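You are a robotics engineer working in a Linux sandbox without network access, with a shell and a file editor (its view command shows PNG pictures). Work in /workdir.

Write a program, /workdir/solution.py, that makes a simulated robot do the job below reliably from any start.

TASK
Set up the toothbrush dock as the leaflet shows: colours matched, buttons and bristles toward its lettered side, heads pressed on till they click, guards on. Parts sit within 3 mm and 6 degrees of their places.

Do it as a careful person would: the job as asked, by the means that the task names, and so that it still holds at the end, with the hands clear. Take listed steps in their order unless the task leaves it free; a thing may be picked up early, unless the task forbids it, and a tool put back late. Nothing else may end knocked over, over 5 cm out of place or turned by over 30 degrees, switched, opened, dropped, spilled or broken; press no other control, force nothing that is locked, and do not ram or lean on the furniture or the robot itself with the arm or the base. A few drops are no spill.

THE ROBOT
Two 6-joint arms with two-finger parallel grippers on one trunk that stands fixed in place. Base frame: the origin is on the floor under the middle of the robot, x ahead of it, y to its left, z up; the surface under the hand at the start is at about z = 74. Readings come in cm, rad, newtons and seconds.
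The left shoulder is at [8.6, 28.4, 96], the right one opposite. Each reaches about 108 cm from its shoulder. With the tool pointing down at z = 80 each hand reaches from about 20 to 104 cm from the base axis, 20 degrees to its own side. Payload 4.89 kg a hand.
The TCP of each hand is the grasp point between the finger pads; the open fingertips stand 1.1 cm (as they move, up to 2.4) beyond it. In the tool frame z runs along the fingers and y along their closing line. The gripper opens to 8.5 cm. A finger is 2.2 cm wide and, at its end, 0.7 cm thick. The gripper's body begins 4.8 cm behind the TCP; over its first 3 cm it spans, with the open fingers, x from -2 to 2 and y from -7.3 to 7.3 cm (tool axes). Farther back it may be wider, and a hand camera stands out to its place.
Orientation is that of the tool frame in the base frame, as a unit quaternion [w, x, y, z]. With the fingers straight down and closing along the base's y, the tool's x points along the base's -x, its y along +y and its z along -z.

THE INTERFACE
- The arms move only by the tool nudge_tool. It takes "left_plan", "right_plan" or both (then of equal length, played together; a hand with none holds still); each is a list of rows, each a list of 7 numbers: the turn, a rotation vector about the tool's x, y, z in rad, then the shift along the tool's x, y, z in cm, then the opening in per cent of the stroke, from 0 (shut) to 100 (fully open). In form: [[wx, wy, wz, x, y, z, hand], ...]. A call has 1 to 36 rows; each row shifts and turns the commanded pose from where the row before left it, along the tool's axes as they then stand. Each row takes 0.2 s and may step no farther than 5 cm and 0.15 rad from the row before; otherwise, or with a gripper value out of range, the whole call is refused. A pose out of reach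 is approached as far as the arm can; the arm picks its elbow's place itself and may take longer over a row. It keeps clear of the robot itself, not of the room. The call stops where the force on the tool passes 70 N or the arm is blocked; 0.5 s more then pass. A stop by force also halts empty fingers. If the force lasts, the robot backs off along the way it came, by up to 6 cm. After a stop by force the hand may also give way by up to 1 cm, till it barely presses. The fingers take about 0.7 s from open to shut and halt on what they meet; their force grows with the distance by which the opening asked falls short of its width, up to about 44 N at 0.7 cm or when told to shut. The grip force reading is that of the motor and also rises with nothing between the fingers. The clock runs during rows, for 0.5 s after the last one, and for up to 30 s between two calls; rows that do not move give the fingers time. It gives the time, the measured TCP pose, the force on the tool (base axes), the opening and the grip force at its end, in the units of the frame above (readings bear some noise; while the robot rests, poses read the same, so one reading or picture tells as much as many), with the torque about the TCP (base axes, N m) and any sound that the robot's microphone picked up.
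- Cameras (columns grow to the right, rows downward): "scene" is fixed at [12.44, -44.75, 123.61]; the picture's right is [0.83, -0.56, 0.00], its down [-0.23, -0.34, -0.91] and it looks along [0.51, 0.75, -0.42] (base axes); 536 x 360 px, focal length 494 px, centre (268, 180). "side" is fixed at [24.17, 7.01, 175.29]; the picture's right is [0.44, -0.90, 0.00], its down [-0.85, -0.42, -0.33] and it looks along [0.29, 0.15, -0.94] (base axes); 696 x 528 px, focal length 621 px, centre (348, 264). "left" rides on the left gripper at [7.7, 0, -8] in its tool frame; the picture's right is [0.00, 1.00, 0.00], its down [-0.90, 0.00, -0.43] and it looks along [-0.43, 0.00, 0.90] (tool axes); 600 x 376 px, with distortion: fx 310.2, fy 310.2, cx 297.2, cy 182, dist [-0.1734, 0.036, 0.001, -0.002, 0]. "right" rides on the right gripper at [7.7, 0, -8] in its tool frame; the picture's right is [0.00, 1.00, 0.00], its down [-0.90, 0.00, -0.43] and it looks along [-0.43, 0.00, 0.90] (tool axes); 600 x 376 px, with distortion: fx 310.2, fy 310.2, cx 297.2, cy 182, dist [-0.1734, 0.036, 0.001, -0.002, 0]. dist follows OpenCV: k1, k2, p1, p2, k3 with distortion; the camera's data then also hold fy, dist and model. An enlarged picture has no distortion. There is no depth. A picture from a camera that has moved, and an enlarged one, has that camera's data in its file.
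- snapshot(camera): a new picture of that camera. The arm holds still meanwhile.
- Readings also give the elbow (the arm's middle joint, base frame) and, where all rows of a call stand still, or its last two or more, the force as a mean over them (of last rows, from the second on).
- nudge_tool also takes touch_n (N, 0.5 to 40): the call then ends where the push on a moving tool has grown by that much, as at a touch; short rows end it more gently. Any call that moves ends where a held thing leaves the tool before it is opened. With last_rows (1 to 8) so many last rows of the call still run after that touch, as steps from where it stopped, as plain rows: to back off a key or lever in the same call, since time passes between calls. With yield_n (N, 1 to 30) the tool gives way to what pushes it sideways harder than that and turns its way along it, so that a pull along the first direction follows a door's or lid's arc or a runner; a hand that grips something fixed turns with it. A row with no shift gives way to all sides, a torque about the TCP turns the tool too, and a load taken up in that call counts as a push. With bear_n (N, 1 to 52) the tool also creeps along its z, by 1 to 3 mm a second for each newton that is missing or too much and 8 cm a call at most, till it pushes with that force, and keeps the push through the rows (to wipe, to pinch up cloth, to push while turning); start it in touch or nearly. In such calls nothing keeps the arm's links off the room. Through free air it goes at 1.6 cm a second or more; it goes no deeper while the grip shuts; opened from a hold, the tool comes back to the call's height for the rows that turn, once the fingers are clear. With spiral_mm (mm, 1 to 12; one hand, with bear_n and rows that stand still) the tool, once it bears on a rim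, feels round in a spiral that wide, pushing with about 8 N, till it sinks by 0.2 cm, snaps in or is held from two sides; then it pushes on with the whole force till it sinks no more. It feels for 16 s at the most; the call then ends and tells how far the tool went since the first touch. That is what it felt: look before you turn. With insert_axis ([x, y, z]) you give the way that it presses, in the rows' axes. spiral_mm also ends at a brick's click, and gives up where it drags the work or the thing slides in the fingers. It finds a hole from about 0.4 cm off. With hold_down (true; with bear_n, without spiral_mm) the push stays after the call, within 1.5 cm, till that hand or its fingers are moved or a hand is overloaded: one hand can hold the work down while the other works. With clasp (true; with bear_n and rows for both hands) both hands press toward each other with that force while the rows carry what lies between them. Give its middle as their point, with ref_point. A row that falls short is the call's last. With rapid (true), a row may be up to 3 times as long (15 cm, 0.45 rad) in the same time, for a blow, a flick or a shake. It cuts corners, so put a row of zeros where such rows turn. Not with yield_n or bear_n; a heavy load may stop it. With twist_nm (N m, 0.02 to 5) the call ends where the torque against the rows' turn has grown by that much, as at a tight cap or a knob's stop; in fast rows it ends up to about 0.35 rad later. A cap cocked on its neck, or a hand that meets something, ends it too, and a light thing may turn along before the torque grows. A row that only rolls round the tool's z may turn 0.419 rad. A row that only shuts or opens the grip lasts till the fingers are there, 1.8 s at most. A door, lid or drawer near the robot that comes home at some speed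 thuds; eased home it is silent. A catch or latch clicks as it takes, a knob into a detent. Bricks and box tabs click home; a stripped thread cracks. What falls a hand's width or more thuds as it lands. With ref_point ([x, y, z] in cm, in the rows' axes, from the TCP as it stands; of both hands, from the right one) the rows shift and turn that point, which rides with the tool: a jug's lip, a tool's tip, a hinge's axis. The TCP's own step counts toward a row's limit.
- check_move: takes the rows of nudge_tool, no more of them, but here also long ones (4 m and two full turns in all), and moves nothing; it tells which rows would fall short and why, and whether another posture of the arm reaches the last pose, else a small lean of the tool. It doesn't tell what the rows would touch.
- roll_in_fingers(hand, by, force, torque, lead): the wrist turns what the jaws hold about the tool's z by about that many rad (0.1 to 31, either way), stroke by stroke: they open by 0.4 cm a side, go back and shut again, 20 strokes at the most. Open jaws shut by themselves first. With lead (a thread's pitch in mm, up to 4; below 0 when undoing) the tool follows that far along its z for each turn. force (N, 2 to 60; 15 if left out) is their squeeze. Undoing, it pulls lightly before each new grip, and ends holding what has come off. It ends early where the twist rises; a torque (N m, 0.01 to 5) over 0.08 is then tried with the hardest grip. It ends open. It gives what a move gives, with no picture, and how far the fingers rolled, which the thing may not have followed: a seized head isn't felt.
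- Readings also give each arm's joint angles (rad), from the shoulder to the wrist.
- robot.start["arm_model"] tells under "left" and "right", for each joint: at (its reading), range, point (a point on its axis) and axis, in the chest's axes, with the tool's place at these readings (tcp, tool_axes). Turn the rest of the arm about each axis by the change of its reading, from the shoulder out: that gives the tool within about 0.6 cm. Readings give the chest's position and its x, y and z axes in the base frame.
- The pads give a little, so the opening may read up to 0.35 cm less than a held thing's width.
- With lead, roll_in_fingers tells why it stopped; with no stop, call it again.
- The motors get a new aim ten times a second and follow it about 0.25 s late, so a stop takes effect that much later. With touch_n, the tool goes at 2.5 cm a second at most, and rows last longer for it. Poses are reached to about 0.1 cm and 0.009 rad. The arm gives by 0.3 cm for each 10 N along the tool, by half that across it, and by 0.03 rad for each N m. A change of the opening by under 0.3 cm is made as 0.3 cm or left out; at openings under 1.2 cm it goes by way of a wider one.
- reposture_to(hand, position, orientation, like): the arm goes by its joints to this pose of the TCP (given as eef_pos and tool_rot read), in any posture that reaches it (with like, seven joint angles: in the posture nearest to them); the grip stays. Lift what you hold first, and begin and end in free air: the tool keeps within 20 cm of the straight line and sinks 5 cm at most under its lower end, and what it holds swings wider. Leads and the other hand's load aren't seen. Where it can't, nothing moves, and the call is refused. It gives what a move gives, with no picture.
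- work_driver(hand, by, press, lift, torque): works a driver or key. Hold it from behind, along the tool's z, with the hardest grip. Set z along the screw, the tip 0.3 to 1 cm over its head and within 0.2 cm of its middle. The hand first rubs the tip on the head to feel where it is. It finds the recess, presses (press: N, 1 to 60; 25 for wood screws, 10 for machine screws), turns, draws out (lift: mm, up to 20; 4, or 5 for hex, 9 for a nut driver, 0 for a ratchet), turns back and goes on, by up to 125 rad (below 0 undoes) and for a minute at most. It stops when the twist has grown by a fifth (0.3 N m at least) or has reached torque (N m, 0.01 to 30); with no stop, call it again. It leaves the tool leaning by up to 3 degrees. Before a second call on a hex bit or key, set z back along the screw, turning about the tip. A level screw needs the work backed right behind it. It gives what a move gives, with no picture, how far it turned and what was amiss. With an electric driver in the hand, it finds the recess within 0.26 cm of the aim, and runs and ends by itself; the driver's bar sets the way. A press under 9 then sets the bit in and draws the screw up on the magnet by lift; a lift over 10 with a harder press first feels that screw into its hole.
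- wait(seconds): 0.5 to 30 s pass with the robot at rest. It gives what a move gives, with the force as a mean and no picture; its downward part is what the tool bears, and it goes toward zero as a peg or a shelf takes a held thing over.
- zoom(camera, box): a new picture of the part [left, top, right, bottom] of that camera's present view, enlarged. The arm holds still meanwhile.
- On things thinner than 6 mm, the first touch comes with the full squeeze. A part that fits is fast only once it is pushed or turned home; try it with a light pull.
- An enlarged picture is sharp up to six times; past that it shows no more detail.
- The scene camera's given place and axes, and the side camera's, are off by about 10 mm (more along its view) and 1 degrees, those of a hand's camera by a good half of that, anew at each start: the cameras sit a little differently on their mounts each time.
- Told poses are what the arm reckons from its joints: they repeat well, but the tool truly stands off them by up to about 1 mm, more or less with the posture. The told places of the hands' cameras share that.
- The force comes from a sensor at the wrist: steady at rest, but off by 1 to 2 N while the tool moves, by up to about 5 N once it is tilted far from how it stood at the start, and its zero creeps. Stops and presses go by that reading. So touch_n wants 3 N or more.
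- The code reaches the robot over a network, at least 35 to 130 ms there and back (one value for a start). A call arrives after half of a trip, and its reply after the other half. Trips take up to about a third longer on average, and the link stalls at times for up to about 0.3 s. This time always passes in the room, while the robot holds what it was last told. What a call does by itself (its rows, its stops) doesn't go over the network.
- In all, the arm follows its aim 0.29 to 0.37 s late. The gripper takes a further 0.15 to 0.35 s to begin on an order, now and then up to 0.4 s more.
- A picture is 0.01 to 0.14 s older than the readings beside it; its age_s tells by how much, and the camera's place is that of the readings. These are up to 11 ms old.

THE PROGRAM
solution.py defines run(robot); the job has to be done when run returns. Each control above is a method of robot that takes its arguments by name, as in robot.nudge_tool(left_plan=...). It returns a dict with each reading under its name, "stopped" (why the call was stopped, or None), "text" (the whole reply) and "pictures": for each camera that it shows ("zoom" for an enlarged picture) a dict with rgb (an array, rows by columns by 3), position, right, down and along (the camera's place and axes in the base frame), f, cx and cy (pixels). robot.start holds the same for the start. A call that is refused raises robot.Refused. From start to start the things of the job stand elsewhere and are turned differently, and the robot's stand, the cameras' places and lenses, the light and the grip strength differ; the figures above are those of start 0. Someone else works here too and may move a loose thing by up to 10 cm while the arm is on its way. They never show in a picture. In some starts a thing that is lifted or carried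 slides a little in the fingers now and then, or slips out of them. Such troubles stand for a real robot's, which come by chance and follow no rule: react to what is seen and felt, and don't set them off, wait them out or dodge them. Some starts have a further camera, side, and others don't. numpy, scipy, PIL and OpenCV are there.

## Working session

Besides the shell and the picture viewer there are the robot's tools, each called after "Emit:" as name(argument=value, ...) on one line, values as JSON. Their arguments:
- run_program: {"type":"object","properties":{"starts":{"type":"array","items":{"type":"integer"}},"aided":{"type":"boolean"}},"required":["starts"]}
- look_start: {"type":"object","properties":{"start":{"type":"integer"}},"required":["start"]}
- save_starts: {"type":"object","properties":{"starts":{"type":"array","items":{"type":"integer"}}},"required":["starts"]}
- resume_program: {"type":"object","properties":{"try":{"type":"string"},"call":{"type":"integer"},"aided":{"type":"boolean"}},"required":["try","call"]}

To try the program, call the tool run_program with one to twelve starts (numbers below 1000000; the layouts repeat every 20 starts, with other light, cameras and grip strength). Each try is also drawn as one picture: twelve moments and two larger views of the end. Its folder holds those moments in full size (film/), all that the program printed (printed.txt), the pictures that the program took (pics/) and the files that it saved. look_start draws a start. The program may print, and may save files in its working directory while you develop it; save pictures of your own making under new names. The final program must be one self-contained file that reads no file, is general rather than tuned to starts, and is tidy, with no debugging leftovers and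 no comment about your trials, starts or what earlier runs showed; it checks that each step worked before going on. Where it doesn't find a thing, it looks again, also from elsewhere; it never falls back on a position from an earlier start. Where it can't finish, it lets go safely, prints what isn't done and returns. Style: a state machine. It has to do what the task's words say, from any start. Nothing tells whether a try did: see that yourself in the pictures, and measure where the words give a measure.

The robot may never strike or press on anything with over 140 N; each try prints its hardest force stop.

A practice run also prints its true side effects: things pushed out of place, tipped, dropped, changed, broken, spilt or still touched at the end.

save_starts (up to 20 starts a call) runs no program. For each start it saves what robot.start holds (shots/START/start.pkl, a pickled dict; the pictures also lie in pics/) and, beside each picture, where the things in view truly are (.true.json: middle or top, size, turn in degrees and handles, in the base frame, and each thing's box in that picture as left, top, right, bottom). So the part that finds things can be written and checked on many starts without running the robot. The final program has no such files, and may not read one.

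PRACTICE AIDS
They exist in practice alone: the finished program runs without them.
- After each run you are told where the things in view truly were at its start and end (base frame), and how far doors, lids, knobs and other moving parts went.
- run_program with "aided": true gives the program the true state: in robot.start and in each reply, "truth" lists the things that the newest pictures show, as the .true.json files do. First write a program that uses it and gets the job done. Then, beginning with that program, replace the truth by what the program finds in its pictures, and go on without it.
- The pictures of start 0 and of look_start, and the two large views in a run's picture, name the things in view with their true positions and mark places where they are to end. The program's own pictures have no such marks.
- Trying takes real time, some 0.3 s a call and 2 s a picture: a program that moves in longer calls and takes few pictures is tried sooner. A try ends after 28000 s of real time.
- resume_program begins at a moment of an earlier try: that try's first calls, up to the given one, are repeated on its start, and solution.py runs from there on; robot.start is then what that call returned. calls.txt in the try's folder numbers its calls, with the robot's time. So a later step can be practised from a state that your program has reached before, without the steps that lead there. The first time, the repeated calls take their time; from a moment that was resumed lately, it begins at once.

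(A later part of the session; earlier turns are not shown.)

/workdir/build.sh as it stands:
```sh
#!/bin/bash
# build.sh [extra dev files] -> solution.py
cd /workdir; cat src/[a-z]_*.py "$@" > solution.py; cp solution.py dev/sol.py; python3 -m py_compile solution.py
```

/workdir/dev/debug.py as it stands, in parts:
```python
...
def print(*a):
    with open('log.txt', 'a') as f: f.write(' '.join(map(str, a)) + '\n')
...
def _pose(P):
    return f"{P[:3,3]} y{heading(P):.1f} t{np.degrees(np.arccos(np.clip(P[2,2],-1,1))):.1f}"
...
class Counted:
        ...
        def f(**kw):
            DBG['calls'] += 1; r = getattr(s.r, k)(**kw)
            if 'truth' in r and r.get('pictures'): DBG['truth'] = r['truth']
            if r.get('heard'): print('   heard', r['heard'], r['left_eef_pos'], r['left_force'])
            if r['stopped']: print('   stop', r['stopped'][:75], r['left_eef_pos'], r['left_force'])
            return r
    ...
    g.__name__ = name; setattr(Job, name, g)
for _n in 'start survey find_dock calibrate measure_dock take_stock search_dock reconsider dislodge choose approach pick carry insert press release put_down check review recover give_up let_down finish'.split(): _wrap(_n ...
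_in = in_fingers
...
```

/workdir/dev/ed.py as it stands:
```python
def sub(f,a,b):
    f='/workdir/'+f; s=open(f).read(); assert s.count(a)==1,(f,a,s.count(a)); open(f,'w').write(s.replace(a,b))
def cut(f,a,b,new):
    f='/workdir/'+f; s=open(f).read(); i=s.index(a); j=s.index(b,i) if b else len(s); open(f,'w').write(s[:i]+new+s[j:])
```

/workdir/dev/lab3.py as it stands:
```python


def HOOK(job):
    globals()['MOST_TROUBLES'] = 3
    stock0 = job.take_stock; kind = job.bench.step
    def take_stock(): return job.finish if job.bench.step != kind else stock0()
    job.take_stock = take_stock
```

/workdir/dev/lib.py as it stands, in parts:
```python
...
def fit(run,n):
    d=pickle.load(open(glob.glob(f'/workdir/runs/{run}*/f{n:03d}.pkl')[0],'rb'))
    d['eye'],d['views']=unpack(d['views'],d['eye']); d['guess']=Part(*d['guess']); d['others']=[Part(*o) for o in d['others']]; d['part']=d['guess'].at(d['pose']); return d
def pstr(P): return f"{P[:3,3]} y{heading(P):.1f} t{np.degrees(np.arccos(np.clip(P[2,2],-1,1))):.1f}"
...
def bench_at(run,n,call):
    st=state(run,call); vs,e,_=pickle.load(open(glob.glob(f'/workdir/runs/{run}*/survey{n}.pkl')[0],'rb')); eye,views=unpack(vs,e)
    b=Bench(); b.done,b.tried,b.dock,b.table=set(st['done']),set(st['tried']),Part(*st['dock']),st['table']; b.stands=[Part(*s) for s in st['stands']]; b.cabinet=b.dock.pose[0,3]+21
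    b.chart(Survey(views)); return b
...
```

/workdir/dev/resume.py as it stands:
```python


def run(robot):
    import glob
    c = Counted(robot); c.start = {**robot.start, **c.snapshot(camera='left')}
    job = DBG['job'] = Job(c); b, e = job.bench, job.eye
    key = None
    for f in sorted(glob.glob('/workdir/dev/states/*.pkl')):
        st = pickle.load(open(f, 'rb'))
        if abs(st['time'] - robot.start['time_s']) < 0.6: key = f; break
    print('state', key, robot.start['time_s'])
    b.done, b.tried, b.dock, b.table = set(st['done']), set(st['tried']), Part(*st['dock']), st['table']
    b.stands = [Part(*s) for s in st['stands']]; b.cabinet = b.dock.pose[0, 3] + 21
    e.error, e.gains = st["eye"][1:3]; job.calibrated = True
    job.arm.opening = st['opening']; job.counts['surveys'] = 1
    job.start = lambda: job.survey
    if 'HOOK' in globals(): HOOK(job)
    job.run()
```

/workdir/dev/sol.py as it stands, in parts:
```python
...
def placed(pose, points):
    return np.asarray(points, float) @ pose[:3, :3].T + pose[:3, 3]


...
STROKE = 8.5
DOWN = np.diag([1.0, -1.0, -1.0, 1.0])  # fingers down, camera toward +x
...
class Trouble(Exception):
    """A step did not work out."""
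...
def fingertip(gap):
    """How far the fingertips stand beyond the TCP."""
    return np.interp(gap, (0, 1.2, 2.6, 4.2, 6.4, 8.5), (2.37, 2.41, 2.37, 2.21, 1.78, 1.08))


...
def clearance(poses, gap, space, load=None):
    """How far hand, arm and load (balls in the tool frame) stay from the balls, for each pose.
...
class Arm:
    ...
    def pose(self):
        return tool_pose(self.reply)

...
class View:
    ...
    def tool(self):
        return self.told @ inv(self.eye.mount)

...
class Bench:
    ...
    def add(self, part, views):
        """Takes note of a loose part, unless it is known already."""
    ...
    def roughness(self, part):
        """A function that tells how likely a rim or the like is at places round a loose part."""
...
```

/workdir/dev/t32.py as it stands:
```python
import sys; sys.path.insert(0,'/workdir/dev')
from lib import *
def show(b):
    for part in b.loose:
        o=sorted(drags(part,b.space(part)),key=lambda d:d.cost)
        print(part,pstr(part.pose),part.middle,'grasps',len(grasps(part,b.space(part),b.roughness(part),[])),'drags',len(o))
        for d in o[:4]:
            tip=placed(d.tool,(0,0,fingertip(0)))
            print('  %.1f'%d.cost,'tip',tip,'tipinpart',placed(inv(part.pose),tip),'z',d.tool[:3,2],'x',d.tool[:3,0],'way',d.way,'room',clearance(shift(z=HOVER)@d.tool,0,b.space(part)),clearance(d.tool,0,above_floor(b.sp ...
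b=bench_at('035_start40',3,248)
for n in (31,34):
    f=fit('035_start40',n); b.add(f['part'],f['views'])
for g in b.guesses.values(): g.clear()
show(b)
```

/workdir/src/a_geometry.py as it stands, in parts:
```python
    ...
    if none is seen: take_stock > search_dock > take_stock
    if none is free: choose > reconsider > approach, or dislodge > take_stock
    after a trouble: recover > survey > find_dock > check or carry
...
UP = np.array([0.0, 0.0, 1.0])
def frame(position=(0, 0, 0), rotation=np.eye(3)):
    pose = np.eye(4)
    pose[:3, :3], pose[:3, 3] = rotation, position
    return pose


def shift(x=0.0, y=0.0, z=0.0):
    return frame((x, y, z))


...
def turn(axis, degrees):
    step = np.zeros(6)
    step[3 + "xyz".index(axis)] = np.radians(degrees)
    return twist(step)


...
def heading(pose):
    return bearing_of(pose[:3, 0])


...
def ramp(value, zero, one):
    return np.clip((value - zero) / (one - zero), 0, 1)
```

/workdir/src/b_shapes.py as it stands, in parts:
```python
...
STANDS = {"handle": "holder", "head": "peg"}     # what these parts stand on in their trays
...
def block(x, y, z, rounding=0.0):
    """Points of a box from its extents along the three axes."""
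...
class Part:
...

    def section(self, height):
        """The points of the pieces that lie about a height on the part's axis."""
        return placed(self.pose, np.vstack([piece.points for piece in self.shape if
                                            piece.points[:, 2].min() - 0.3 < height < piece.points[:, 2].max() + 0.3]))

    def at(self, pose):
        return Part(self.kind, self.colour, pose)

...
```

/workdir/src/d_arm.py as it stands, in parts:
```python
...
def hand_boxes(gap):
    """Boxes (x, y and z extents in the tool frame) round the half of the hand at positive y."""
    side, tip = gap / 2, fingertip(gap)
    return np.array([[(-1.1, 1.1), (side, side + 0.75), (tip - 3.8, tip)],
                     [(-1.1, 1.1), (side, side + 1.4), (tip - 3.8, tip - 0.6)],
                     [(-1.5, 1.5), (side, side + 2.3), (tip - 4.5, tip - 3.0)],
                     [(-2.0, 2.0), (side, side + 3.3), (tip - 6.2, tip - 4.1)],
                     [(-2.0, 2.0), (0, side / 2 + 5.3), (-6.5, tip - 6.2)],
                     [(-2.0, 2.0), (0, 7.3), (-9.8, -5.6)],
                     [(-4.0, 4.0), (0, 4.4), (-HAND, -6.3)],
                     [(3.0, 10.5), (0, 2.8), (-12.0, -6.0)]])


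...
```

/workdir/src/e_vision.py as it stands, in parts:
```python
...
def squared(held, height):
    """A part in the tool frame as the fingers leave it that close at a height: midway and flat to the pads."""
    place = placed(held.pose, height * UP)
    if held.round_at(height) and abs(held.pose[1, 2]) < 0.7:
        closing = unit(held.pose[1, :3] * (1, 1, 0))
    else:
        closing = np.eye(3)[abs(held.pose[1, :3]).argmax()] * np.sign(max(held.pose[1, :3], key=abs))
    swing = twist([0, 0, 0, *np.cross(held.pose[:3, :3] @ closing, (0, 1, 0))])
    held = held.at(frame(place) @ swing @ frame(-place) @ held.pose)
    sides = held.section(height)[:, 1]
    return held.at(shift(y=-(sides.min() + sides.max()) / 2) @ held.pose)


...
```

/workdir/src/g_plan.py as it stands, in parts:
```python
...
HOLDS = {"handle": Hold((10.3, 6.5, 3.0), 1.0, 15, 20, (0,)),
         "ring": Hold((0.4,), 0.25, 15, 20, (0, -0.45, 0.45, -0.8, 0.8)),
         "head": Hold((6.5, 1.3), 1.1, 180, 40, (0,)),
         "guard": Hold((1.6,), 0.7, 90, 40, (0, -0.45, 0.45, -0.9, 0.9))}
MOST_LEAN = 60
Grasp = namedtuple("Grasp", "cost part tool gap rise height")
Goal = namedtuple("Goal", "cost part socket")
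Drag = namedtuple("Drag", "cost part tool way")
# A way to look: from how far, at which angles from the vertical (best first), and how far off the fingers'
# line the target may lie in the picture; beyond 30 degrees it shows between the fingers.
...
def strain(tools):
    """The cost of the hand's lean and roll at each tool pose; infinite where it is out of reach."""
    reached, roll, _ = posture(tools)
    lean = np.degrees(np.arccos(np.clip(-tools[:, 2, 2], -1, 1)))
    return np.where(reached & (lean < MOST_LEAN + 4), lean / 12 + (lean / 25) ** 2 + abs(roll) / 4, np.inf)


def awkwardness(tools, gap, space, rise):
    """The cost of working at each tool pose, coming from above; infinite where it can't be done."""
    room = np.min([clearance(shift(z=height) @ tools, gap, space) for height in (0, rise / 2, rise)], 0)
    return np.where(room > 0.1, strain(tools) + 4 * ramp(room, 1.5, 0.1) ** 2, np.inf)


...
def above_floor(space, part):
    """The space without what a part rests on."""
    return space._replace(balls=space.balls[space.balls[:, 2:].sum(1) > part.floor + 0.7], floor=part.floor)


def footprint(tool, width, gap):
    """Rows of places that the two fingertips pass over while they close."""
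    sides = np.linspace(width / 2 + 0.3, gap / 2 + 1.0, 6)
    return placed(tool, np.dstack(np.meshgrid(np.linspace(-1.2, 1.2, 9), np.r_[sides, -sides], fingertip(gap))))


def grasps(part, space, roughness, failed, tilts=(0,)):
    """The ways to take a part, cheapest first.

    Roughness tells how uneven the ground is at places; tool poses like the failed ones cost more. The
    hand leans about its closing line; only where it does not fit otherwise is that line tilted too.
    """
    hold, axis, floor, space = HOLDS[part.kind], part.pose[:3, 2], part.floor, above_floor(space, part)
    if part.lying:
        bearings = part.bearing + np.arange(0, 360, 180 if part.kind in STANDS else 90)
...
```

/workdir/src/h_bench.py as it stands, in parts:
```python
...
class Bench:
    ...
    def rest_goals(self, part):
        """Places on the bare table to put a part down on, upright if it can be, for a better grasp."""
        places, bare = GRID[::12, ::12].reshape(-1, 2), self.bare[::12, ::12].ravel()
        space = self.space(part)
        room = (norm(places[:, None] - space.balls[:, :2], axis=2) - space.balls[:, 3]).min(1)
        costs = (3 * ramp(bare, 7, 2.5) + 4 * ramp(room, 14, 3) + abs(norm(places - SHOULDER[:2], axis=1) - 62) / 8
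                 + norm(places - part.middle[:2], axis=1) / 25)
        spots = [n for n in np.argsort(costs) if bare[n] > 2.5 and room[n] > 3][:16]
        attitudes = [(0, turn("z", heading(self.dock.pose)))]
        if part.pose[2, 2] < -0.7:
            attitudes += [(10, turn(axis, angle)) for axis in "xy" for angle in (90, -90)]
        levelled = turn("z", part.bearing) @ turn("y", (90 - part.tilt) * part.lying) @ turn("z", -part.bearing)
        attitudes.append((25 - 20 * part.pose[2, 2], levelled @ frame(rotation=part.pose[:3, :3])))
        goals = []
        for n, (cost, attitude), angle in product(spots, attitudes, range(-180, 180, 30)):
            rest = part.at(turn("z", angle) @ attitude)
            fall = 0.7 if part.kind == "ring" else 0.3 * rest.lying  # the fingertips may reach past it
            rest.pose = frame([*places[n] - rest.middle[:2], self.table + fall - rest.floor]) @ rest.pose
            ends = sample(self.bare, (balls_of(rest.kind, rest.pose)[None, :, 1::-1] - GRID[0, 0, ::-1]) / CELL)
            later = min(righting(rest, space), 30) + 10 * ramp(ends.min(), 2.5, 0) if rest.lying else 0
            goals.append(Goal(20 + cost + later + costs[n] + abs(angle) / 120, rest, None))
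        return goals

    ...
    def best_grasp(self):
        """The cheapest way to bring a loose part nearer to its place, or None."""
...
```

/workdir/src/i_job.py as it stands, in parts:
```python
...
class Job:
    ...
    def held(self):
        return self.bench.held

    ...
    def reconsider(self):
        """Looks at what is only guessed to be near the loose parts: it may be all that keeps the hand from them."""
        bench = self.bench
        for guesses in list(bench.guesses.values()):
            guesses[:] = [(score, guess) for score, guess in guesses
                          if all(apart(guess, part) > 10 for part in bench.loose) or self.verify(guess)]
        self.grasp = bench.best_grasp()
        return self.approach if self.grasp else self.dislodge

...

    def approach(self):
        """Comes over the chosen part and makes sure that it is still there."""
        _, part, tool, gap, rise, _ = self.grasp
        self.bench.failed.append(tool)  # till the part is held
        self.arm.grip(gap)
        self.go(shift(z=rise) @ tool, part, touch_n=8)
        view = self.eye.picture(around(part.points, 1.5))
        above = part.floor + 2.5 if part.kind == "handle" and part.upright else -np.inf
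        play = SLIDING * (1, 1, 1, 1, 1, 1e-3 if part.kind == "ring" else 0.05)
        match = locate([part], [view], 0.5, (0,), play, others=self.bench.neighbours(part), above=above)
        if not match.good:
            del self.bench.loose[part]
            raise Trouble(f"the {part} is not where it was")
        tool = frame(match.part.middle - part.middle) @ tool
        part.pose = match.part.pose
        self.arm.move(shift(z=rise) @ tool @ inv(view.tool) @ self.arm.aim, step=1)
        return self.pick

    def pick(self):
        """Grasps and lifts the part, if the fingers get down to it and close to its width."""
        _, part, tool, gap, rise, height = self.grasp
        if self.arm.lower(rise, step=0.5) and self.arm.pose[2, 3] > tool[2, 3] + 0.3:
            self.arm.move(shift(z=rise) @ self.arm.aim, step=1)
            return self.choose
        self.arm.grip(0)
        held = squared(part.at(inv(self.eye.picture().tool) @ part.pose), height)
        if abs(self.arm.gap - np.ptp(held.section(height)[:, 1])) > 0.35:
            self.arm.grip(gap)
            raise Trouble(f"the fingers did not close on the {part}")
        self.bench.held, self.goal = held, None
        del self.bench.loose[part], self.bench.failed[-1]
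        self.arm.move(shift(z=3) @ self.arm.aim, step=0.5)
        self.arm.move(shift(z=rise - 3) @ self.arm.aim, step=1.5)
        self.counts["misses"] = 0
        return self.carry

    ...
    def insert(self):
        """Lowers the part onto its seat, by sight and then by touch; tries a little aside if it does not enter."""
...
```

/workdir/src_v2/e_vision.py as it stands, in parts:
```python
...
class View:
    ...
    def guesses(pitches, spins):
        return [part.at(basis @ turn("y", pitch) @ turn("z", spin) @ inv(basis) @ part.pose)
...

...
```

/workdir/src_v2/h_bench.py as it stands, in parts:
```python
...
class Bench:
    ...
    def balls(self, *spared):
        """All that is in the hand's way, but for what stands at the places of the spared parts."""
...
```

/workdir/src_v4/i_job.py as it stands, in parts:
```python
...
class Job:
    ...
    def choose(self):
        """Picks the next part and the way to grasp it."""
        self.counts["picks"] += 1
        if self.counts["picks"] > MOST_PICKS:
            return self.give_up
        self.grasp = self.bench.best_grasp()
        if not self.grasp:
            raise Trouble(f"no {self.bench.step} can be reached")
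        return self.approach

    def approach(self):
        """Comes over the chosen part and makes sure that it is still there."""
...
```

View /workdir/m.png

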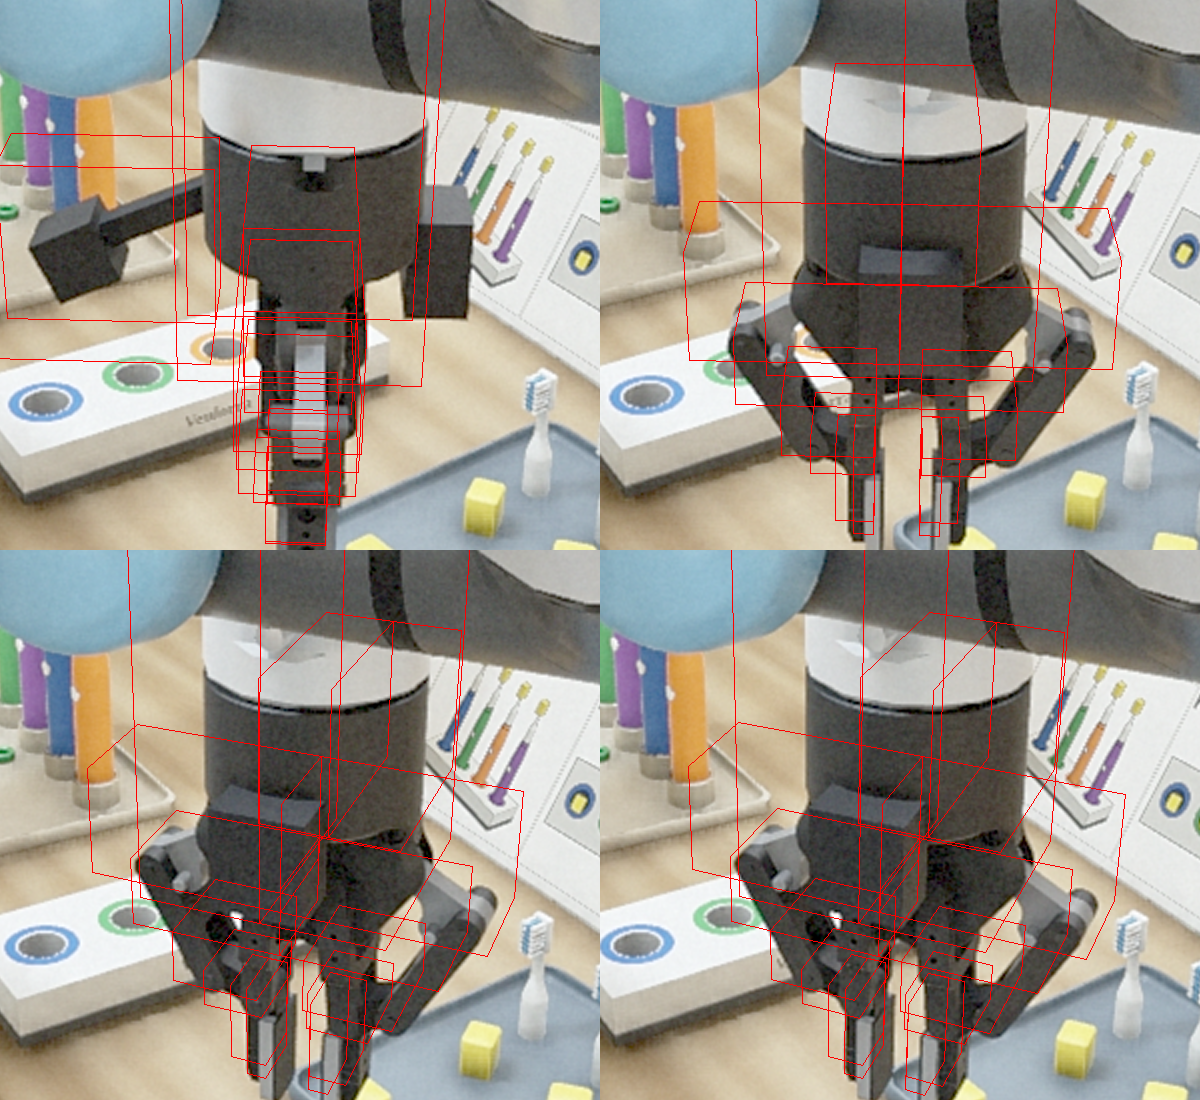

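```bash
cd /workdir && python3 - <<'E'
exec(open('dev/ed.py').read())
sub('src/d_arm.py',"""                     [(3.0, 10.5), (0, 2.8), (-12.0, -6.0)]])""","""                     [(-5.8, -3.0), (0, 2.0), (-13.0, -8.2)],
                     [(3.0, 10.5), (0, 2.8), (-12.0, -6.0)]])""")
sub('src/h_bench.py',"""fall = 0.7 if part.kind == "ring" else 0.3 * rest.lying  # the""","""fall = 0.7 * (part.kind == "ring" or rest.lying)  # the""")
E
cat >> dev/t32.py <<'E'
t=time.time(); g=b.best_grasp(); print(g and (g.cost,pstr(g.part.pose)),time.time()-t)
E
python3 dev/t32.py; ./build.sh; (time python3 dev/t5.py no) 2>&1 | tail -30
```

```text
head [68.952  8.413 76.235] y133.9 t96.5 [65.958  6.122 75.879] grasps 34 drags 277
  -31.5 tip [67.96   7.587 76.889] tipinpart [ 0.424 -0.672  1.21 ] z [ 0.  0. -1.] x [-0.966  0.259  0.   ] way [ 2.898 -0.776  0.   ] room [5.118] [1.038]
  -31.5 tip [67.96   7.587 76.889] tipinpart [ 0.424 -0.672  1.21 ] z [ 0.  0. -1.] x [-0.966  0.259  0.   ] way [-2.898  0.776  0.   ] room [5.118] [1.038]
  -31.5 tip [67.96   7.587 76.889] tipinpart [ 0.424 -0.672  1.21 ] z [ 0.  0. -1.] x [-0.866  0.5    0.   ] way [ 2.598 -1.5    0.   ] room [5.118] [1.038]
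  -31.5 tip [67.96   7.587 76.889] tipinpart [ 0.424 -0.672  1.21 ] z [ 0.  0. -1.] x [-0.866  0.5    0.   ] way [-2.598  1.5    0.   ] room [5.118] [1.038]
head [62.144 16.441 75.259] y-127.4 t96.2 [58.424 16.745 75.015] grasps 0 drags 19
  -19.5 tip [60.858 16.167 75.918] tipinpart [ 0.848 -0.256  1.174] z [ 0.     0.259 -0.966] x [-0.    -0.966 -0.259] way [-0. -3.  0.] room [1.975] [0.135]
  -19.0 tip [60.858 15.767 75.918] tipinpart [ 0.912 -0.648  1.136] z [ 0.     0.259 -0.966] x [-0.    -0.966 -0.259] way [-0. -3.  0.] room [2.374] [0.521]
  -17.9 tip [60.651 15.795 75.918] tipinpart [ 0.933 -0.638  1.343] z [ 0.067  0.25  -0.966] x [-0.25  -0.933 -0.259] way [-0.776 -2.898  0.   ] room [2.502] [0.316]
  -16.7 tip [61.065 15.795 75.918] tipinpart [ 0.882 -0.606  0.933] z [-0.067  0.25  -0.966] x [ 0.25  -0.933 -0.259] way [ 0.776 -2.898  0.   ] room [1.936] [0.325]
(np.float64(70.03155162903194), '[68.952  8.413 76.235] y133.9 t96.5') 4.878360986709595
Still running in the background as job /tmp/bash_jobs.1000/516d02a74019 (pid 29066).
```

```bash
cd /workdir; cat /tmp/bash_jobs.1000/516d02a74019/rc 2>/dev/null; tail -30 /tmp/bash_jobs.1000/516d02a74019/stdout; cat dev/t5.py | head -60
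```

```text
0
head [62.144 16.441 75.259] y-127.4 t96.2 [58.424 16.745 75.015] grasps 0 drags 19
  -19.5 tip [60.858 16.167 75.918] tipinpart [ 0.848 -0.256  1.174] z [ 0.     0.259 -0.966] x [-0.    -0.966 -0.259] way [-0. -3.  0.] room [1.975] [0.135]
  -19.0 tip [60.858 15.767 75.918] tipinpart [ 0.912 -0.648  1.136] z [ 0.     0.259 -0.966] x [-0.    -0.966 -0.259] way [-0. -3.  0.] room [2.374] [0.521]
  -17.9 tip [60.651 15.795 75.918] tipinpart [ 0.933 -0.638  1.343] z [ 0.067  0.25  -0.966] x [-0.25  -0.933 -0.259] way [-0.776 -2.898  0.   ] room [2.502] [0.316]
  -16.7 tip [61.065 15.795 75.918] tipinpart [ 0.882 -0.606  0.933] z [-0.067  0.25  -0.966] x [ 0.25  -0.933 -0.259] way [ 0.776 -2.898  0.   ] room [1.936] [0.325]
(np.float64(70.03155162903194), '[68.952  8.413 76.235] y133.9 t96.5') 4.878360986709595
0 ha2/L-5 gu2/L-5 gu2/L-5 34
1 ha2/L-5 35
2 ha2/L-5 gu2/L-5 35
3 ha2/L5 gu1/L-5 35
4 ha1/L-5 gu1/L5 33
5 ha2/L5 he3/L-10 he32/L30>up gu2/L-10 gu4/L10 34
6 ha1/L-5 35
7 ha2/L-5 he2/L5 he2/L10 gu3/L-5 36
8 ha1/L-5 gu1/L-5 gu1/L-5 35
9 ha2/L-5 35
10 ha2/L-5 gu2/L-5 36
11 ha2/L-5 he3/L10 34
12 ha2/L-5 gu1/L-5 37
13 ha2/L-5 gu38/L-55>up 43
14 ha1/L-5 34
15 ha1/L-5 26
16 ha2/L-5 32
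17 ha2/L-5 gu58/L-10>lie gu35/L35>up 41
18 ha2/L-5 33
19 ha2/L-5 gu1/L-5 gu3/L-10 33

real	11m36.596s
user	11m35.410s
sys	0m0.170s
exec(open('/workdir/dev/lib.py').read())
import json
def layout(s):
    th={}
    for f in glob.glob(f'/workdir/shots/{s}/pics/*.true.json'):
        for t in json.load(open(f))['things']: th[(t['name'],tuple(t['centre']))]=t
    parts=truth_parts(th.values())
    heads=sorted([p for p in parts if p.kind=='head'],key=lambda p:-p.pose[1,3])
    parts.append(heads[-1].at(frame(heads[-1].pose[:3,3]-heads[-2].pose[:3,3])@heads[-1].pose)); parts[-1].ttilt=0
    return parts
def mix(parts,rng,W):
    d=[p for p in parts if p.kind=='dock'][0]; o=d.pose.copy(); B=np.vstack([balls_of(p.kind,p.pose) for p in parts if p is not d])
    while True:
        d.pose=shift(*rng.uniform(-4,4,2))@o@turn('z',rng.uniform(0,360)); Q=balls_of('dock',d.pose)
        if (norm(Q[:,None,:2]-B[:,:2],axis=2)-Q[:,3:]-B[:,3]).min()>2.5: break
    x=np.clip(o[0,3]+rng.uniform(-5,5),51,73)-o[0,3]; y=np.clip(W+rng.uniform(-5,5),-52,-35)-W
    for p in parts: p.pose=shift(x,y)@p.pose; p.centre=np.array(getattr(p,'centre',(0,0,0)))+(x,y,0)
    return W+y,o[0,3]+x+21
drop=sys.argv[1]=='drop'
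for s in map(int,sys.argv[2:]) if len(sys.argv)>2 else range(20):
    rng=np.random.default_rng(s); parts=layout(s%20); W0={5:-51,18:-51,0:-36,19:-36,1:-46,14:-46,8:-46,11:-46,15:-46,6:-46}.get(s%20,-41); W0,CAB=mix(parts,rng,W0) if s>=20 else (W0,None); b=Bench(); b.dock=[p for p in parts if p.kind=='dock'][0]; D=b.dock.pose[:3,3]; b.cabinet=CAB or D[0]+21; b.wall=W0; at=shift(63,-5,108)@turn('z',180)@DOWN
    b.leaflet=np.array([(D[0]+22+.4*z,D[1]+y,74+z,2) for y in range(-18,19,3) for z in np.arange(1,28,2.5)])
    free=(GRID[...,0]>D[0]-12)&(GRID[...,0]<D[0]+21)&(GRID[...,1]>D[1]-50)&(GRID[...,1]<D[1]+60)
    for k in ('handle','head'):
        c=np.mean([p.middle for p in parts if p.kind==k],0)-(6,0,0); free&=~(abs(GRID-c[:2])<(10,12)).all(2)
    b.bare=cv2.distanceTransform(free.astype('u1'),cv2.DIST_L2,5)*CELL
    b.roughness=lambda p:(lambda q:np.zeros(q.shape[:2]))
    for p in parts:
        if p.kind!='dock': b.guess(p)
    out=[];t=time.time()
    for kind in STEPS:
        mine=[p for p in parts if p.kind==kind]
        for p in mine:
            if p.ttilt: p.pose=shift(*p.centre)@turn('z',heading(p.pose))@turn('yx'[s%2],90)@shift(z=-1.17); p.pose[2,3]+=74.6-p.floor
            b.add(p,[])
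        b.guesses[kind,None]=[]
        if drop:
            p=mine[rng.integers(4)]; del b.loose[p]; B=b.space(p).balls; o=p.middle
            while True:
                att=turn('z',rng.uniform(0,360))@turn('y',rng.choice([90,90,180]) if kind=='guard' else 90)@turn('z',90*rng.integers(4))
                q=p.at(att); at=o[:2]+rng.uniform(0,1)*(D-o)[:2]+rng.normal(0,5,2); q=p.at(frame([*at-q.middle[:2],74-q.floor])@att); Q=balls_of(kind,q.pose)
                if (norm(Q[:,None,:3]-B[:,:3],axis=2)-Q[:,3:]-B[:,3]).min()>0 and at[0]>D[0]-13: break
            b.loose[q]=[]
        for i in range(8):
            if not b.loose: break
            g=b.best_grasp()
            if not g: q=list(b.loose)[0]; out.append(f'NONE{kind}{placed(inv(b.dock.pose),q.middle).round()}{len(grasps(q,b.space(q),b.roughness(q),[]))}'); break
            safe=74+(25 if kind in ('head','guard') else 21); up=shift(z=g.rise)@g.tool
            st=route(shift(55,15,106)@turn('z',180)@DOWN,up,g.gap,b.space(g.part),safe+2.4,None)
            if not st: out.append('[NOWAY to]')
            held=g.part.at(inv(g.tool)@g.part.pose); del b.loose[g.part]
            goal=b.best_goal(b.socket_goals(g.part),held,g.gap) or b.best_goal(b.rest_goals(g.part),held,g.gap); lean=np.degrees(np.arcsin(-g.tool[2,0]))
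            if g.cost>3 or abs(lean)>1: out.append(f"{kind[:2]}{g.cost:.0f}"+(f"/L{lean:.0f}" if abs(lean)>1 else '')+('' if goal.socket else '>up' if goal.part.upright else '>lie'))
            st=route(up,shift(z=HOVER)@goal.part.pose@inv(held.pose),g.gap-1.5,b.space(),safe+max(2.4,g.tool[2,3]-g.part.floor),balls_of(kind,held.pose))
            if not st: out.append('[NOWAY carry]')
            if goal.socket: b.settle((kind,goal.socket))
            else: b.loose[goal.part.at(shift(z=74-goal.part.floor)@goal.part.pose)]=[]
        if b.loose: out.append('FAIL'); b.loose={}; b.done|={(kind,c) for c in COLOURS}
    print(s,' '.join(out),round(time.time()-t),flush=True)
```

```bash
cd /workdir && cat >> dev/lab3.py <<'E'
    d0 = drags
    def drags2(part, space):
        o = d0(part, space)
        if o: q = min(o, key=lambda d: d.cost); print('   drag', _pose(part.pose), f'{q.cost:.1f}', 'tip', placed(q.tool, (0, 0, fingertip(0))), 'z', q.tool[:3, 2], 'way', q.way)
        return o
    globals()['drags'] = drags2
E
./build.sh dev/debug.py dev/resume.py dev/lab3.py
```

```text
(no output)
```

Emit:
resume_program(try="026_start40", call=361, aided=true)

```text
start 40: the program ran to its end; ended at 4003 s after 769 calls; force stops 0; side effects: none; picture: runs/038_start40/film.png
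truly, at the start (base frame, cm): toothbrush dock middle [53.1, 22.4, 75.8], turned -3.0 degrees; blue toothbrush handle middle [59.2, 48.6, 82.7], turned -96.0 degrees; blue marker ring middle [46.8, 53.5, 75.0], turned -128.0 degrees; bristle guard middle [60.2, -3.5, 75.7], turned -143.0 degrees; green toothbrush handle middle [60.3, 59.7, 82.7], turned -96.0 degrees; green marker ring middle [56.0, 53.3, 75.0], turned -102.0 degrees; bristle guard middle [51.9, 2.4, 75.7], turned 1.0 degrees; orange toothbrush handle middle [58.6, 43.0, 82.7], turned -96.0 degrees; orange marker ring middle [58.4, 71.8, 74.4], turned -109.0 degrees; bristle guard middle [55.1, -5.6, 75.7], turned -169.0 degrees; purple toothbrush handle middle [59.8, 54.1, 82.7], turned -96.0 degrees; purple marker ring middle [51.5, 52.8, 75.0], turned 138.0 degrees; bristle guard middle [60.1, 2.9, 75.7], turned -58.0 degrees; brush head middle [64.5, 3.7, 78.4], turned -89.0 degrees; brush head middle [64.7, -1.7, 78.4], turned -89.0 degrees; brush head middle [64.8, -7.1, 78.4], turned -89.0 degrees
truly, at the end (base frame, cm): toothbrush dock middle [53.1, 22.4, 75.8], turned -3.0 degrees; blue toothbrush handle middle [44.0, 22.9, 83.3], turned -4.0 degrees; blue marker ring middle [44.0, 22.8, 89.1], turned -133.0 degrees; bristle guard middle [60.1, -3.4, 75.7], turned -142.0 degrees; green toothbrush handle middle [50.1, 22.6, 83.3], turned -5.0 degrees; green marker ring middle [50.2, 22.6, 89.1], turned -105.0 degrees; bristle guard middle [51.8, 2.5, 75.7], turned 2.0 degrees; orange toothbrush handle middle [56.0, 22.3, 83.3], turned -2.0 degrees; orange marker ring middle [55.9, 22.3, 89.1], turned 178.0 degrees; bristle guard middle [55.1, -5.5, 75.7], turned -168.0 degrees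; purple toothbrush handle middle [62.0, 22.0, 83.3], turned -4.0 degrees; purple marker ring middle [62.0, 21.9, 89.1], turned 104.0 degrees; bristle guard middle [60.0, 3.0, 75.7], turned -58.0 degrees; brush head middle [58.4, 16.7, 74.8], turned 85.0 degrees; brush head middle [62.0, 21.8, 93.3], turned -3.0 degrees; brush head middle [56.0, 22.1, 93.3], turned -1.0 degrees
```

```bash
cd /workdir && r=$(ls -d runs/* | tail -1); echo $r; cut -c1-170 $r/log.txt | grep -v "recognise.*BAD" | grep -v "held head\|in tool\|measure_seat" | sed -n '/reconsider/,$p' | head -70
```

```text
runs/038_start40
[235 t1543 cpu179] reconsider
[235 t1543 cpu180] dislodge
   drag [62.13 16.59 74.97] y-110.5 t93.1 -16.1 tip [55.66 16.28 75.42] z [ 0.    0.26 -0.97] way [-0. -3.  0.]
   stop stopped in row 23 (left hand): the force on the tool changed by as much as  [55.57, 15.63, 77.82] [-0.2, 1.8, 2.4]
[244 t1575 cpu182] take_stock
   #38 recognise head [62.08 16.43 75.01] y-102.3 t92.2 d[-0.06  1.32  0.11] e0.75 ev332 | T[ 0.07  0.16 -0.3 ] y-4 t92
   #39 recognise head [62.13 16.44 74.91] y-102.1 t92.1 d[-0.01  1.34  0.02] e0.74 ev479 | T[ 0.02  0.15 -0.2 ] y-4 t92
[250 t1596 cpu203] choose
[250 t1596 cpu204] reconsider
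[250 t1596 cpu204] dislodge
   drag [62.13 16.44 74.91] y-102.1 t92.1 -19.2 tip [55.65 16.5  75.47] z [ 0.    0.26 -0.97] way [-0. -3.  0.]
   stop stopped in row 23 (left hand): the force on the tool changed by as much as  [55.69, 16.01, 77.96] [-0.7, 1.2, 2.1]
[258 t1633 cpu207] take_stock
   #40 recognise head [62.12 16.45 74.94] y-100.1 t91.8 d[-0.01  1.5   0.05] e0.75 ev341 | T[ 0.03  0.15 -0.26] y-4 t92
   #41 recognise head [62.17 16.44 74.93] y-103.0 t92.5 d[ 0.04  1.51 -0.  ] e0.75 ev500 | T[-0.02  0.14 -0.2 ] y-4 t92
[264 t1654 cpu227] choose
[264 t1654 cpu228] reconsider
[264 t1654 cpu229] dislodge
   drag [62.17 16.44 74.93] y-103.0 t92.5 -18.9 tip [55.69 16.51 75.45] z [ 0.    0.26 -0.97] way [-0. -3.  0.]
   stop stopped in row 23 (left hand): the force on the tool changed by as much as  [55.73, 15.99, 77.95] [-0.9, 0.3, 2.1]
[272 t1691 cpu232] take_stock
   #42 recognise head [62.12 16.44 74.95] y-101.3 t92.1 d[-0.05  1.5   0.05] e0.75 ev341 | T[ 0.03  0.15 -0.25] y-4 t92
   #43 recognise head [62.14 16.44 74.91] y-101.1 t92.1 d[-0.02  1.52  0.01] e0.75 ev486 | T[ 0.01  0.12 -0.21] y-4 t92
[278 t1712 cpu253] choose
[278 t1712 cpu254] reconsider
[278 t1712 cpu255] dislodge
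   drag [62.14 16.44 74.91] y-101.1 t92.1 -18.6 tip [55.67 16.55 75.47] z [ 0.    0.26 -0.97] way [-0. -3.  0.]
   stop stopped in row 23 (left hand): the force on the tool changed by as much as  [55.69, 15.93, 77.95] [-1.1, 1.2, 2.1]
[286 t1750 cpu257] take_stock
   #44 recognise head [62.12 16.45 74.94] y-101.4 t92.2 d[-0.02  1.5   0.03] e0.75 ev332 | T[ 0.03  0.12 -0.24] y-4 t92
   #45 recognise head [62.14 16.45 74.92] y-101.5 t92.3 d[ 0.    1.51 -0.  ] e0.75 ev487 | T[ 0.01  0.12 -0.21] y-4 t92
[292 t1771 cpu279] choose
[292 t1771 cpu280] reconsider
[292 t1771 cpu280] dislodge
   drag [62.14 16.45 74.92] y-101.5 t92.3 -17.6 tip [55.67 16.16 75.46] z [ 0.    0.26 -0.97] way [-0. -3.  0.]
   stop stopped in row 23 (left hand): the force on the tool changed by as much as  [55.71, 15.6, 77.87] [-1.2, 1.1, 2.5]
[300 t1809 cpu283] take_stock
   #46 recognise head [62.11 16.44 74.98] y-100.4 t92.0 d[-0.04  1.48  0.09] e0.75 ev322 | T[ 0.04  0.13 -0.3 ] y-4 t92
   #47 recognise head [62.16 16.44 74.89] y-100.1 t91.8 d[0.01 1.49 0.01] e0.73 ev470 | T[-0.01  0.13 -0.22] y-4 t92
[306 t1830 cpu304] choose
[306 t1830 cpu305] reconsider
[306 t1830 cpu306] dislodge
   drag [62.16 16.44 74.89] y-100.1 t91.8 -18.7 tip [55.68 16.55 75.49] z [ 0.    0.26 -0.97] way [-0. -3.  0.]
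   stop stopped in row 23 (left hand): the force on the tool changed by as much as  [55.68, 15.97, 77.96] [-0.1, 1.2, 2.0]
[314 t1868 cpu308] take_stock
   #48 recognise head [62.11 16.43 74.97] y-101.4 t92.1 d[-0.05  1.49  0.06] e0.75 ev331 | T[ 0.04  0.14 -0.27] y-4 t92
   #49 recognise head [62.12 16.43 74.95] y-101.6 t92.2 d[-0.03  1.5   0.02] e0.73 ev481 | T[ 0.02  0.13 -0.24] y-4 t92
[320 t1889 cpu328] choose
[320 t1889 cpu329] reconsider
[320 t1889 cpu330] dislodge
   drag [62.12 16.43 74.95] y-101.6 t92.2 -18.7 tip [55.65 16.55 75.49] z [ 0.    0.26 -0.97] way [-0. -3.  0.]
   stop stopped in row 22 (left hand): the force on the tool changed by as much as  [55.72, 15.97, 77.97] [0.0, 1.4, 1.9]
[328 t1926 cpu332] take_stock
   #50 recognise head [62.1  16.42 75.  ] y-101.4 t92.2 d[-0.02  1.48  0.05] e0.76 ev328 | T[ 0.04  0.15 -0.29] y-4 t92
   #51 recognise head [62.13 16.42 74.96] y-101.2 t92.1 d[0.   1.49 0.02] e0.74 ev484 | T[ 0.02  0.14 -0.26] y-4 t92
[334 t1948 cpu355] choose
[334 t1948 cpu356] reconsider
[334 t1948 cpu357] dislodge
   drag [62.13 16.42 74.96] y-101.2 t92.1 -18.9 tip [55.65 16.54 75.52] z [ 0.    0.26 -0.97] way [-0. -3.  0.]
   stop stopped in row 23 (left hand): the force on the tool changed by as much as  [55.63, 15.98, 77.93] [-0.3, 1.5, 2.1]
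[342 t1987 cpu360] take_stock
   #52 recognise head [62.12 16.46 74.92] y-100.7 t91.9 d[-0.02  1.5  -0.03] e0.75 ev335 | T[ 0.04  0.13 -0.23] y-4 t92
   #53 recognise head [62.13 16.45 74.91] y-101.6 t92.3 d[-0.    1.53 -0.06] e0.74 ev483 | T[ 0.02  0.11 -0.2 ] y-4 t92
[348 t2010 cpu387] choose
[348 t2010 cpu388] reconsider
[348 t2010 cpu389] dislodge
   drag [62.13 16.45 74.91] y-101.6 t92.3 -17.5 tip [55.65 16.17 75.45] z [ 0.    0.26 -0.97] way [-0. -3.  0.]
   stop stopped in row 23 (left hand): the force on the tool changed by as much as  [55.65, 15.61, 77.85] [-0.4, 1.8, 2.1]
[356 t2054 cpu392] take_stock
   #54 recognise head [62.13 16.45 74.91] y-102.0 t92.3 d[-0.   1.5  0. ] e0.76 ev335 | T[ 0.02  0.11 -0.2 ] y-4 t92
```

```bash
cd /workdir && cp -r src src_v5drag && python3 - <<'E'
exec(open('dev/ed.py').read())
import re
# planner
s=open('src/g_plan.py').read()
a=s.index('def grasps(part'); 
new='''def grasps(part, space, roughness, failed, hemmed_in=False):
    """The ways to take a part, cheapest first.

    Roughness tells how uneven the ground is at places; tool poses like the failed ones cost more. The hand
    leans about its closing line. Only for a part that is hemmed in may that line tilt, or run from end to end.
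    """
    hold, axis, floor = HOLDS[part.kind], part.pose[:3, 2], part.floor
    space = space._replace(balls=space.balls[space.balls[:, 2:].sum(1) > floor + 0.7], floor=floor)
    if part.lying:
        bearings = part.bearing + np.arange(0, 360, 180 if part.kind in STANDS and not hemmed_in else 90)
    else:
        bearings = heading(part.pose) + np.arange(0, 360, hold.spacing)
    most = hold.lean if axis[2] > 0.7 else MOST_LEAN
    leans = [lean for lean in range(-most, most + 1, 5) if abs(lean) < 10 or lean % 10 == 0 or most == MOST_LEAN]
    ways, tilts = list(product(leans, hold.asides)), (0, -13, 13, -26, 26) if hemmed_in else (0,)
    holds = np.array([turn("y", lean) @ DOWN @ shift(aside, 0, hold.past) for lean, aside in ways])
    options = []
    for height, bearing, tilt, margin in product(hold.heights[:None if part.lying else 1], bearings, tilts, (1.6, 0.9)):
        place = frame(placed(part.pose, height * UP)) @ turn("z", bearing) @ turn("x", tilt)
        middle, width = part.at(inv(place) @ part.pose).span(height)
        gap, rise = width + margin, max(part.points[:, 2].max() + 1.5 + hold.past - place[2, 3], 5)
        if gap > STROKE:
            continue
        tools = place @ shift(y=middle) @ holds @ shift(z=-fingertip(width))
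        tips = block((-1.1, 1.1), (-gap / 2 - 0.75, gap / 2 + 0.75), (fingertip(width) + 0.02,))
        lowest = (tools[:, 2, :3] @ tips.T).min(1) + tools[:, 2, 3]
        tools[:, 2, 3] += np.maximum(floor + 0.15 - lowest, 0)
        costs = awkwardness(tools, gap, space, rise) + 1.6 - margin + abs(tilt) / 2 + 3 * (height != hold.heights[0])
        if part.kind in STANDS:  # it would stay askew between the pads
            costs += 40 * min(abs(axis @ place[:3, 1]), norm(np.cross(axis, place[:3, 1])))
        for n in np.flatnonzero(costs < np.inf):
            cost = costs[n] + 2.5 * ways[n][1] ** 2
            for tool in failed:
                change = inv(tool) @ tools[n]
                cost += 6 * ramp(abs(change[1, 1]), 0.7, 1) * ramp(norm(change[:3, 3]), 3, 0)
            if part.kind == "handle" and tools[n, :3, 0] @ part.pose[:3, 0] < 0.65:
                cost += 2  # the button would be out of sight
            if lowest[n] < floor + 1.6:
                rough = roughness(footprint(tools[n], width, gap))
                cost += 25 * rough.mean() + 8 * np.median(rough, 1).max()  # worst of all is a rim across the way
            options.append(Grasp(cost, part, tools[n], gap, rise, height))
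    if not options and not hemmed_in and part.kind != "ring":
        return grasps(part, space, roughness, failed, hemmed_in=True)
    return sorted(options, key=lambda grasp: grasp.cost)


'''
s=s[:a]+new
s=re.sub(r'def above_floor.*?\n\n\n','',s,flags=re.S)
s=s.replace('Drag = namedtuple("Drag", "cost part tool way")\n','')
open('src/g_plan.py','w').write(s)
s=open('src/b_shapes.py').read()
a=s.index('    def section(self'); b=s.index('    def at(self')
s=s[:a]+'''    def span(self, height):
        """The middle and width, along y, of what fingers meet that close along y at a height on the part's axis."""
        reach = np.inf if abs(self.pose[1, 2]) > 0.7 else 0.3
        points = np.vstack([piece.points for piece in self.shape
                            if piece.points[:, 2].min() - reach < height < piece.points[:, 2].max() + reach])
        sides = placed(self.pose, points)[:, 1]
        return (sides.min() + sides.max()) / 2, np.ptp(sides)

'''+s[b:]
open('src/b_shapes.py','w').write(s)
sub('src/e_vision.py','''    sides = held.section(height)[:, 1]
    return held.at(shift(y=-(sides.min() + sides.max()) / 2) @ held.pose)''','''    return held.at(shift(y=-held.span(height)[0]) @ held.pose)''')
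sub('src/i_job.py','np.ptp(held.section(height)[:, 1])','held.span(height)[1]')
s=open('src/i_job.py').read()
a=s.index('        return self.approach if self.grasp else self.dislodge'); b=s.index('    def approach(self)')
s=s[:a]+'''        if not self.grasp:
            raise Trouble(f"no {bench.step} can be grasped")
        return self.approach

'''+s[b:]
open('src/i_job.py','w').write(s)
sub('src/a_geometry.py','choose > reconsider > approach, or dislodge > take_stock','choose > reconsider > approach')
sub('dev/debug.py',' reconsider dislodge ',' reconsider ')
E
grep -n "section\|above_floor\|drag\|dislodge" src/*.py
cat > dev/lab3.py <<'E'


def HOOK(job):
    globals()['MOST_TROUBLES'] = 3
    stock0 = job.take_stock; kind = job.bench.step
    def take_stock(): return job.finish if job.bench.step != kind else stock0()
    job.take_stock = take_stock
E
cat > dev/t32.py <<'E'
import sys; sys.path.insert(0,'/workdir/dev')
from lib import *
b=bench_at('035_start40',3,248); b.done|={('head','orange'),('head','purple')}
for run,n in (('035_start40',34),('038_start40',43)):
    b.loose={}; f=fit(run,n); b.add(f['part'],f['views'])
    for g in b.guesses.values(): g.clear()
    part=f['part']; o=grasps(part,b.space(part),b.roughness(part),[]); print(pstr(part.pose),len(o), part.at(np.eye(4)@turn('x',90)).span(1))
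    for g in o[:5]: print('%.1f'%g.cost,g.gap,g.height,g.tool[:3,3],g.tool[:3,2],g.tool[:3,1],(inv(g.tool)@part.pose)[:3,3])
    t=time.time(); g=b.best_grasp(); print(g and (g.cost,pstr(g.tool@DOWN)),time.time()-t)
E
python3 dev/t32.py
```

```text
[62.144 16.441 75.259] y-127.4 t96.2 0 (np.float64(-3.785), np.float64(7.57))
None 1.0877456665039062
[62.143 16.44  74.91 ] y-101.1 t92.1 0 (np.float64(-3.785), np.float64(7.57))
None 1.201972246170044
```

```bash
cd /workdir && python3 - <<'E'
exec(open('dev/ed.py').read())
sub('src/g_plan.py','''    ways, tilts = list(product(leans, hold.asides)), (0, -13, 13, -26, 26) if hemmed_in else (0,)
''','''    tilts, asides = ((0, -13, 13, -26, 26), {*hold.asides, -0.5, 0.5}) if hemmed_in else ((0,), hold.asides)
    ways = list(product(leans, asides))
''')
sub('src/g_plan.py','''        gap, rise = width + margin, max(part.points[:, 2].max() + 1.5 + hold.past - place[2, 3], 5)
        if gap > STROKE:
            continue
''','''        if width > STROKE - 0.7:
            continue
        gap, rise = min(width + margin, STROKE), max(part.points[:, 2].max() + 1.5 + hold.past - place[2, 3], 5)
''')
E
python3 dev/t32.py
```

```text
[62.144 16.441 75.259] y-127.4 t96.2 2 (np.float64(-3.785), np.float64(7.57))
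51.5 8.5 6.5 [57.627 16.261 78.043] [-0.271  0.673 -0.689] [ 0.894 -0.088 -0.438] [0.129 5.245 0.812]
52.4 8.5 1.3 [58.837 16.142 78.043] [-0.271  0.673 -0.689] [ 0.894 -0.088 -0.438] [-0.214  4.153  1.22 ]
None 6.9949352741241455
[62.143 16.44  74.91 ] y-101.1 t92.1 1 (np.float64(-3.785), np.float64(7.57))
50.7 8.5 6.5 [57.68  16.203 78.059] [-0.284  0.667 -0.689] [ 0.896 -0.071 -0.438] [-0.121  5.363  1.058]
(np.float64(112.43515849302929), '[57.68  16.203 78.059] y65.3 t46.5') 6.323516607284546
```

```bash
cd /workdir && python3 - <<'E'
exec(open('dev/ed.py').read())
sub('src/g_plan.py','''((0, -13, 13, -26, 26), {*hold.asides, -0.5, 0.5}) if hemmed_in''','''((0, -13, 13, -26, 26), HOLDS["guard"].asides) if hemmed_in''')
E
cat >> dev/t32.py <<'E'
    sp=b.space(part); sp=sp._replace(balls=sp.balls[sp.balls[:, 2:].sum(1) > part.floor + 0.7], floor=part.floor)
    print(part.floor,b.table)
    for br in (90,270):
      for lean in (-25,-15,15,25):
        pl=frame(placed(part.pose,3.8*UP))@turn('z',part.bearing+br)
        T=[pl@turn('y',lean)@DOWN@shift(a,0,.5-1.38) for a in (-.9,-.45,.45,.9)]
        for t in T: t[2,3]+=.3
        print(br,lean,clearance(T,8.5,sp),strain(np.array(T))[0])
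E
python3 dev/t32.py
```

```text
[62.144 16.441 75.259] y-127.4 t96.2 41 (np.float64(-3.785), np.float64(7.57))
24.1 8.5 1.3 [58.381 15.873 76.836] [ 0.237  0.151 -0.96 ] [-0.97   0.095 -0.225] [-0.508 -3.241  2.493]
24.8 8.5 1.3 [58.381 15.873 76.836] [ 0.237  0.151 -0.96 ] [-0.97   0.095 -0.225] [-0.508 -3.241  2.493]
35.1 8.5 6.5 [58.01  15.989 77.03 ] [-0.109  0.657 -0.746] [ 0.97  -0.095 -0.225] [0.133 4.364 1.169]
35.8 8.5 6.5 [58.01  15.989 77.03 ] [-0.109  0.657 -0.746] [ 0.97  -0.095 -0.225] [0.133 4.364 1.169]
36.4 8.5 6.5 [57.998 16.027 77.02 ] [-0.089  0.719 -0.689] [ 0.97  -0.095 -0.225] [0.014 4.378 1.141]
(np.float64(80.57749458417496), '[58.381 15.873 76.836] y-93.3 t16.3') 9.212621450424194
74.03985422544925 74.04406928514615
90 -25 [-1.4 -1.4 -1.4 -1.4] 3.4512486590762554
90 -15 [-2.42  -2.62  -2.887 -2.944] 1.9988396354999485
90 15 [-1.    -0.938 -0.293 -0.352] 2.0579898693766223
90 25 [-1.778 -2.048 -2.501 -2.673] 3.55322300489311
270 -25 [-2.673 -2.501 -2.048 -1.778] 3.3919211911729894
270 -15 [-1.36 -1.36 -1.36 -1.36] 1.9400268489586334
270 15 [-2.944 -2.887 -2.62  -2.42 ] 1.9983190465454954
270 25 [-1.4 -1.4 -1.4 -1.4] 3.492477700917728
[62.143 16.44  74.91 ] y-101.1 t92.1 62 (np.float64(-3.785), np.float64(7.57))
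21.0 8.5 6.5 [58.318 15.904 76.01 ] [ 0.056  0.705 -0.707] [ 0.997 -0.079  0.   ] [-0.187  3.771  1.369]
21.7 8.495863328496537 6.5 [58.318 15.904 76.01 ] [ 0.056  0.705 -0.707] [ 0.997 -0.079  0.   ] [-0.187  3.771  1.369]
23.3 8.5 6.5 [58.205 15.814 76.891] [ 0.235  0.156 -0.96 ] [-0.971  0.077 -0.225] [-0.433 -3.332  2.922]
24.0 8.5 6.5 [58.205 15.814 76.891] [ 0.235  0.156 -0.96 ] [-0.971  0.077 -0.225] [-0.433 -3.332  2.922]
24.0 8.5 1.3 [58.318 15.904 76.01 ] [ 0.056  0.705 -0.707] [ 0.997 -0.079  0.   ] [-0.187  3.771  1.369]
(np.float64(78.70190653814564), '[58.205 15.814 76.891] y-92.2 t16.3') 9.462116003036499
74.0915380702467 74.04406928514615
90 -25 [-9.  -1.4 -1.4 -1.4] 3.4567997042614493
90 -15 [-2.51  -2.711 -2.978 -3.032] 2.004139682724382
90 15 [-1.    -0.97  -0.393 -0.462] 2.0631557070623154
90 25 [-1.918 -2.191 -2.648 -9.   ] 3.5585104046412654
270 -25 [-9.    -2.648 -2.191 -1.918] 3.3867142455547876
270 -15 [-1.4 -1.4 -1.4 -1.4] 1.9349173188795676
270 15 [-3.032 -2.978 -2.711 -2.51 ] 1.993002142528216
270 25 [-1.4 -1.4 -1.4 -9. ] 3.486877701331525
```

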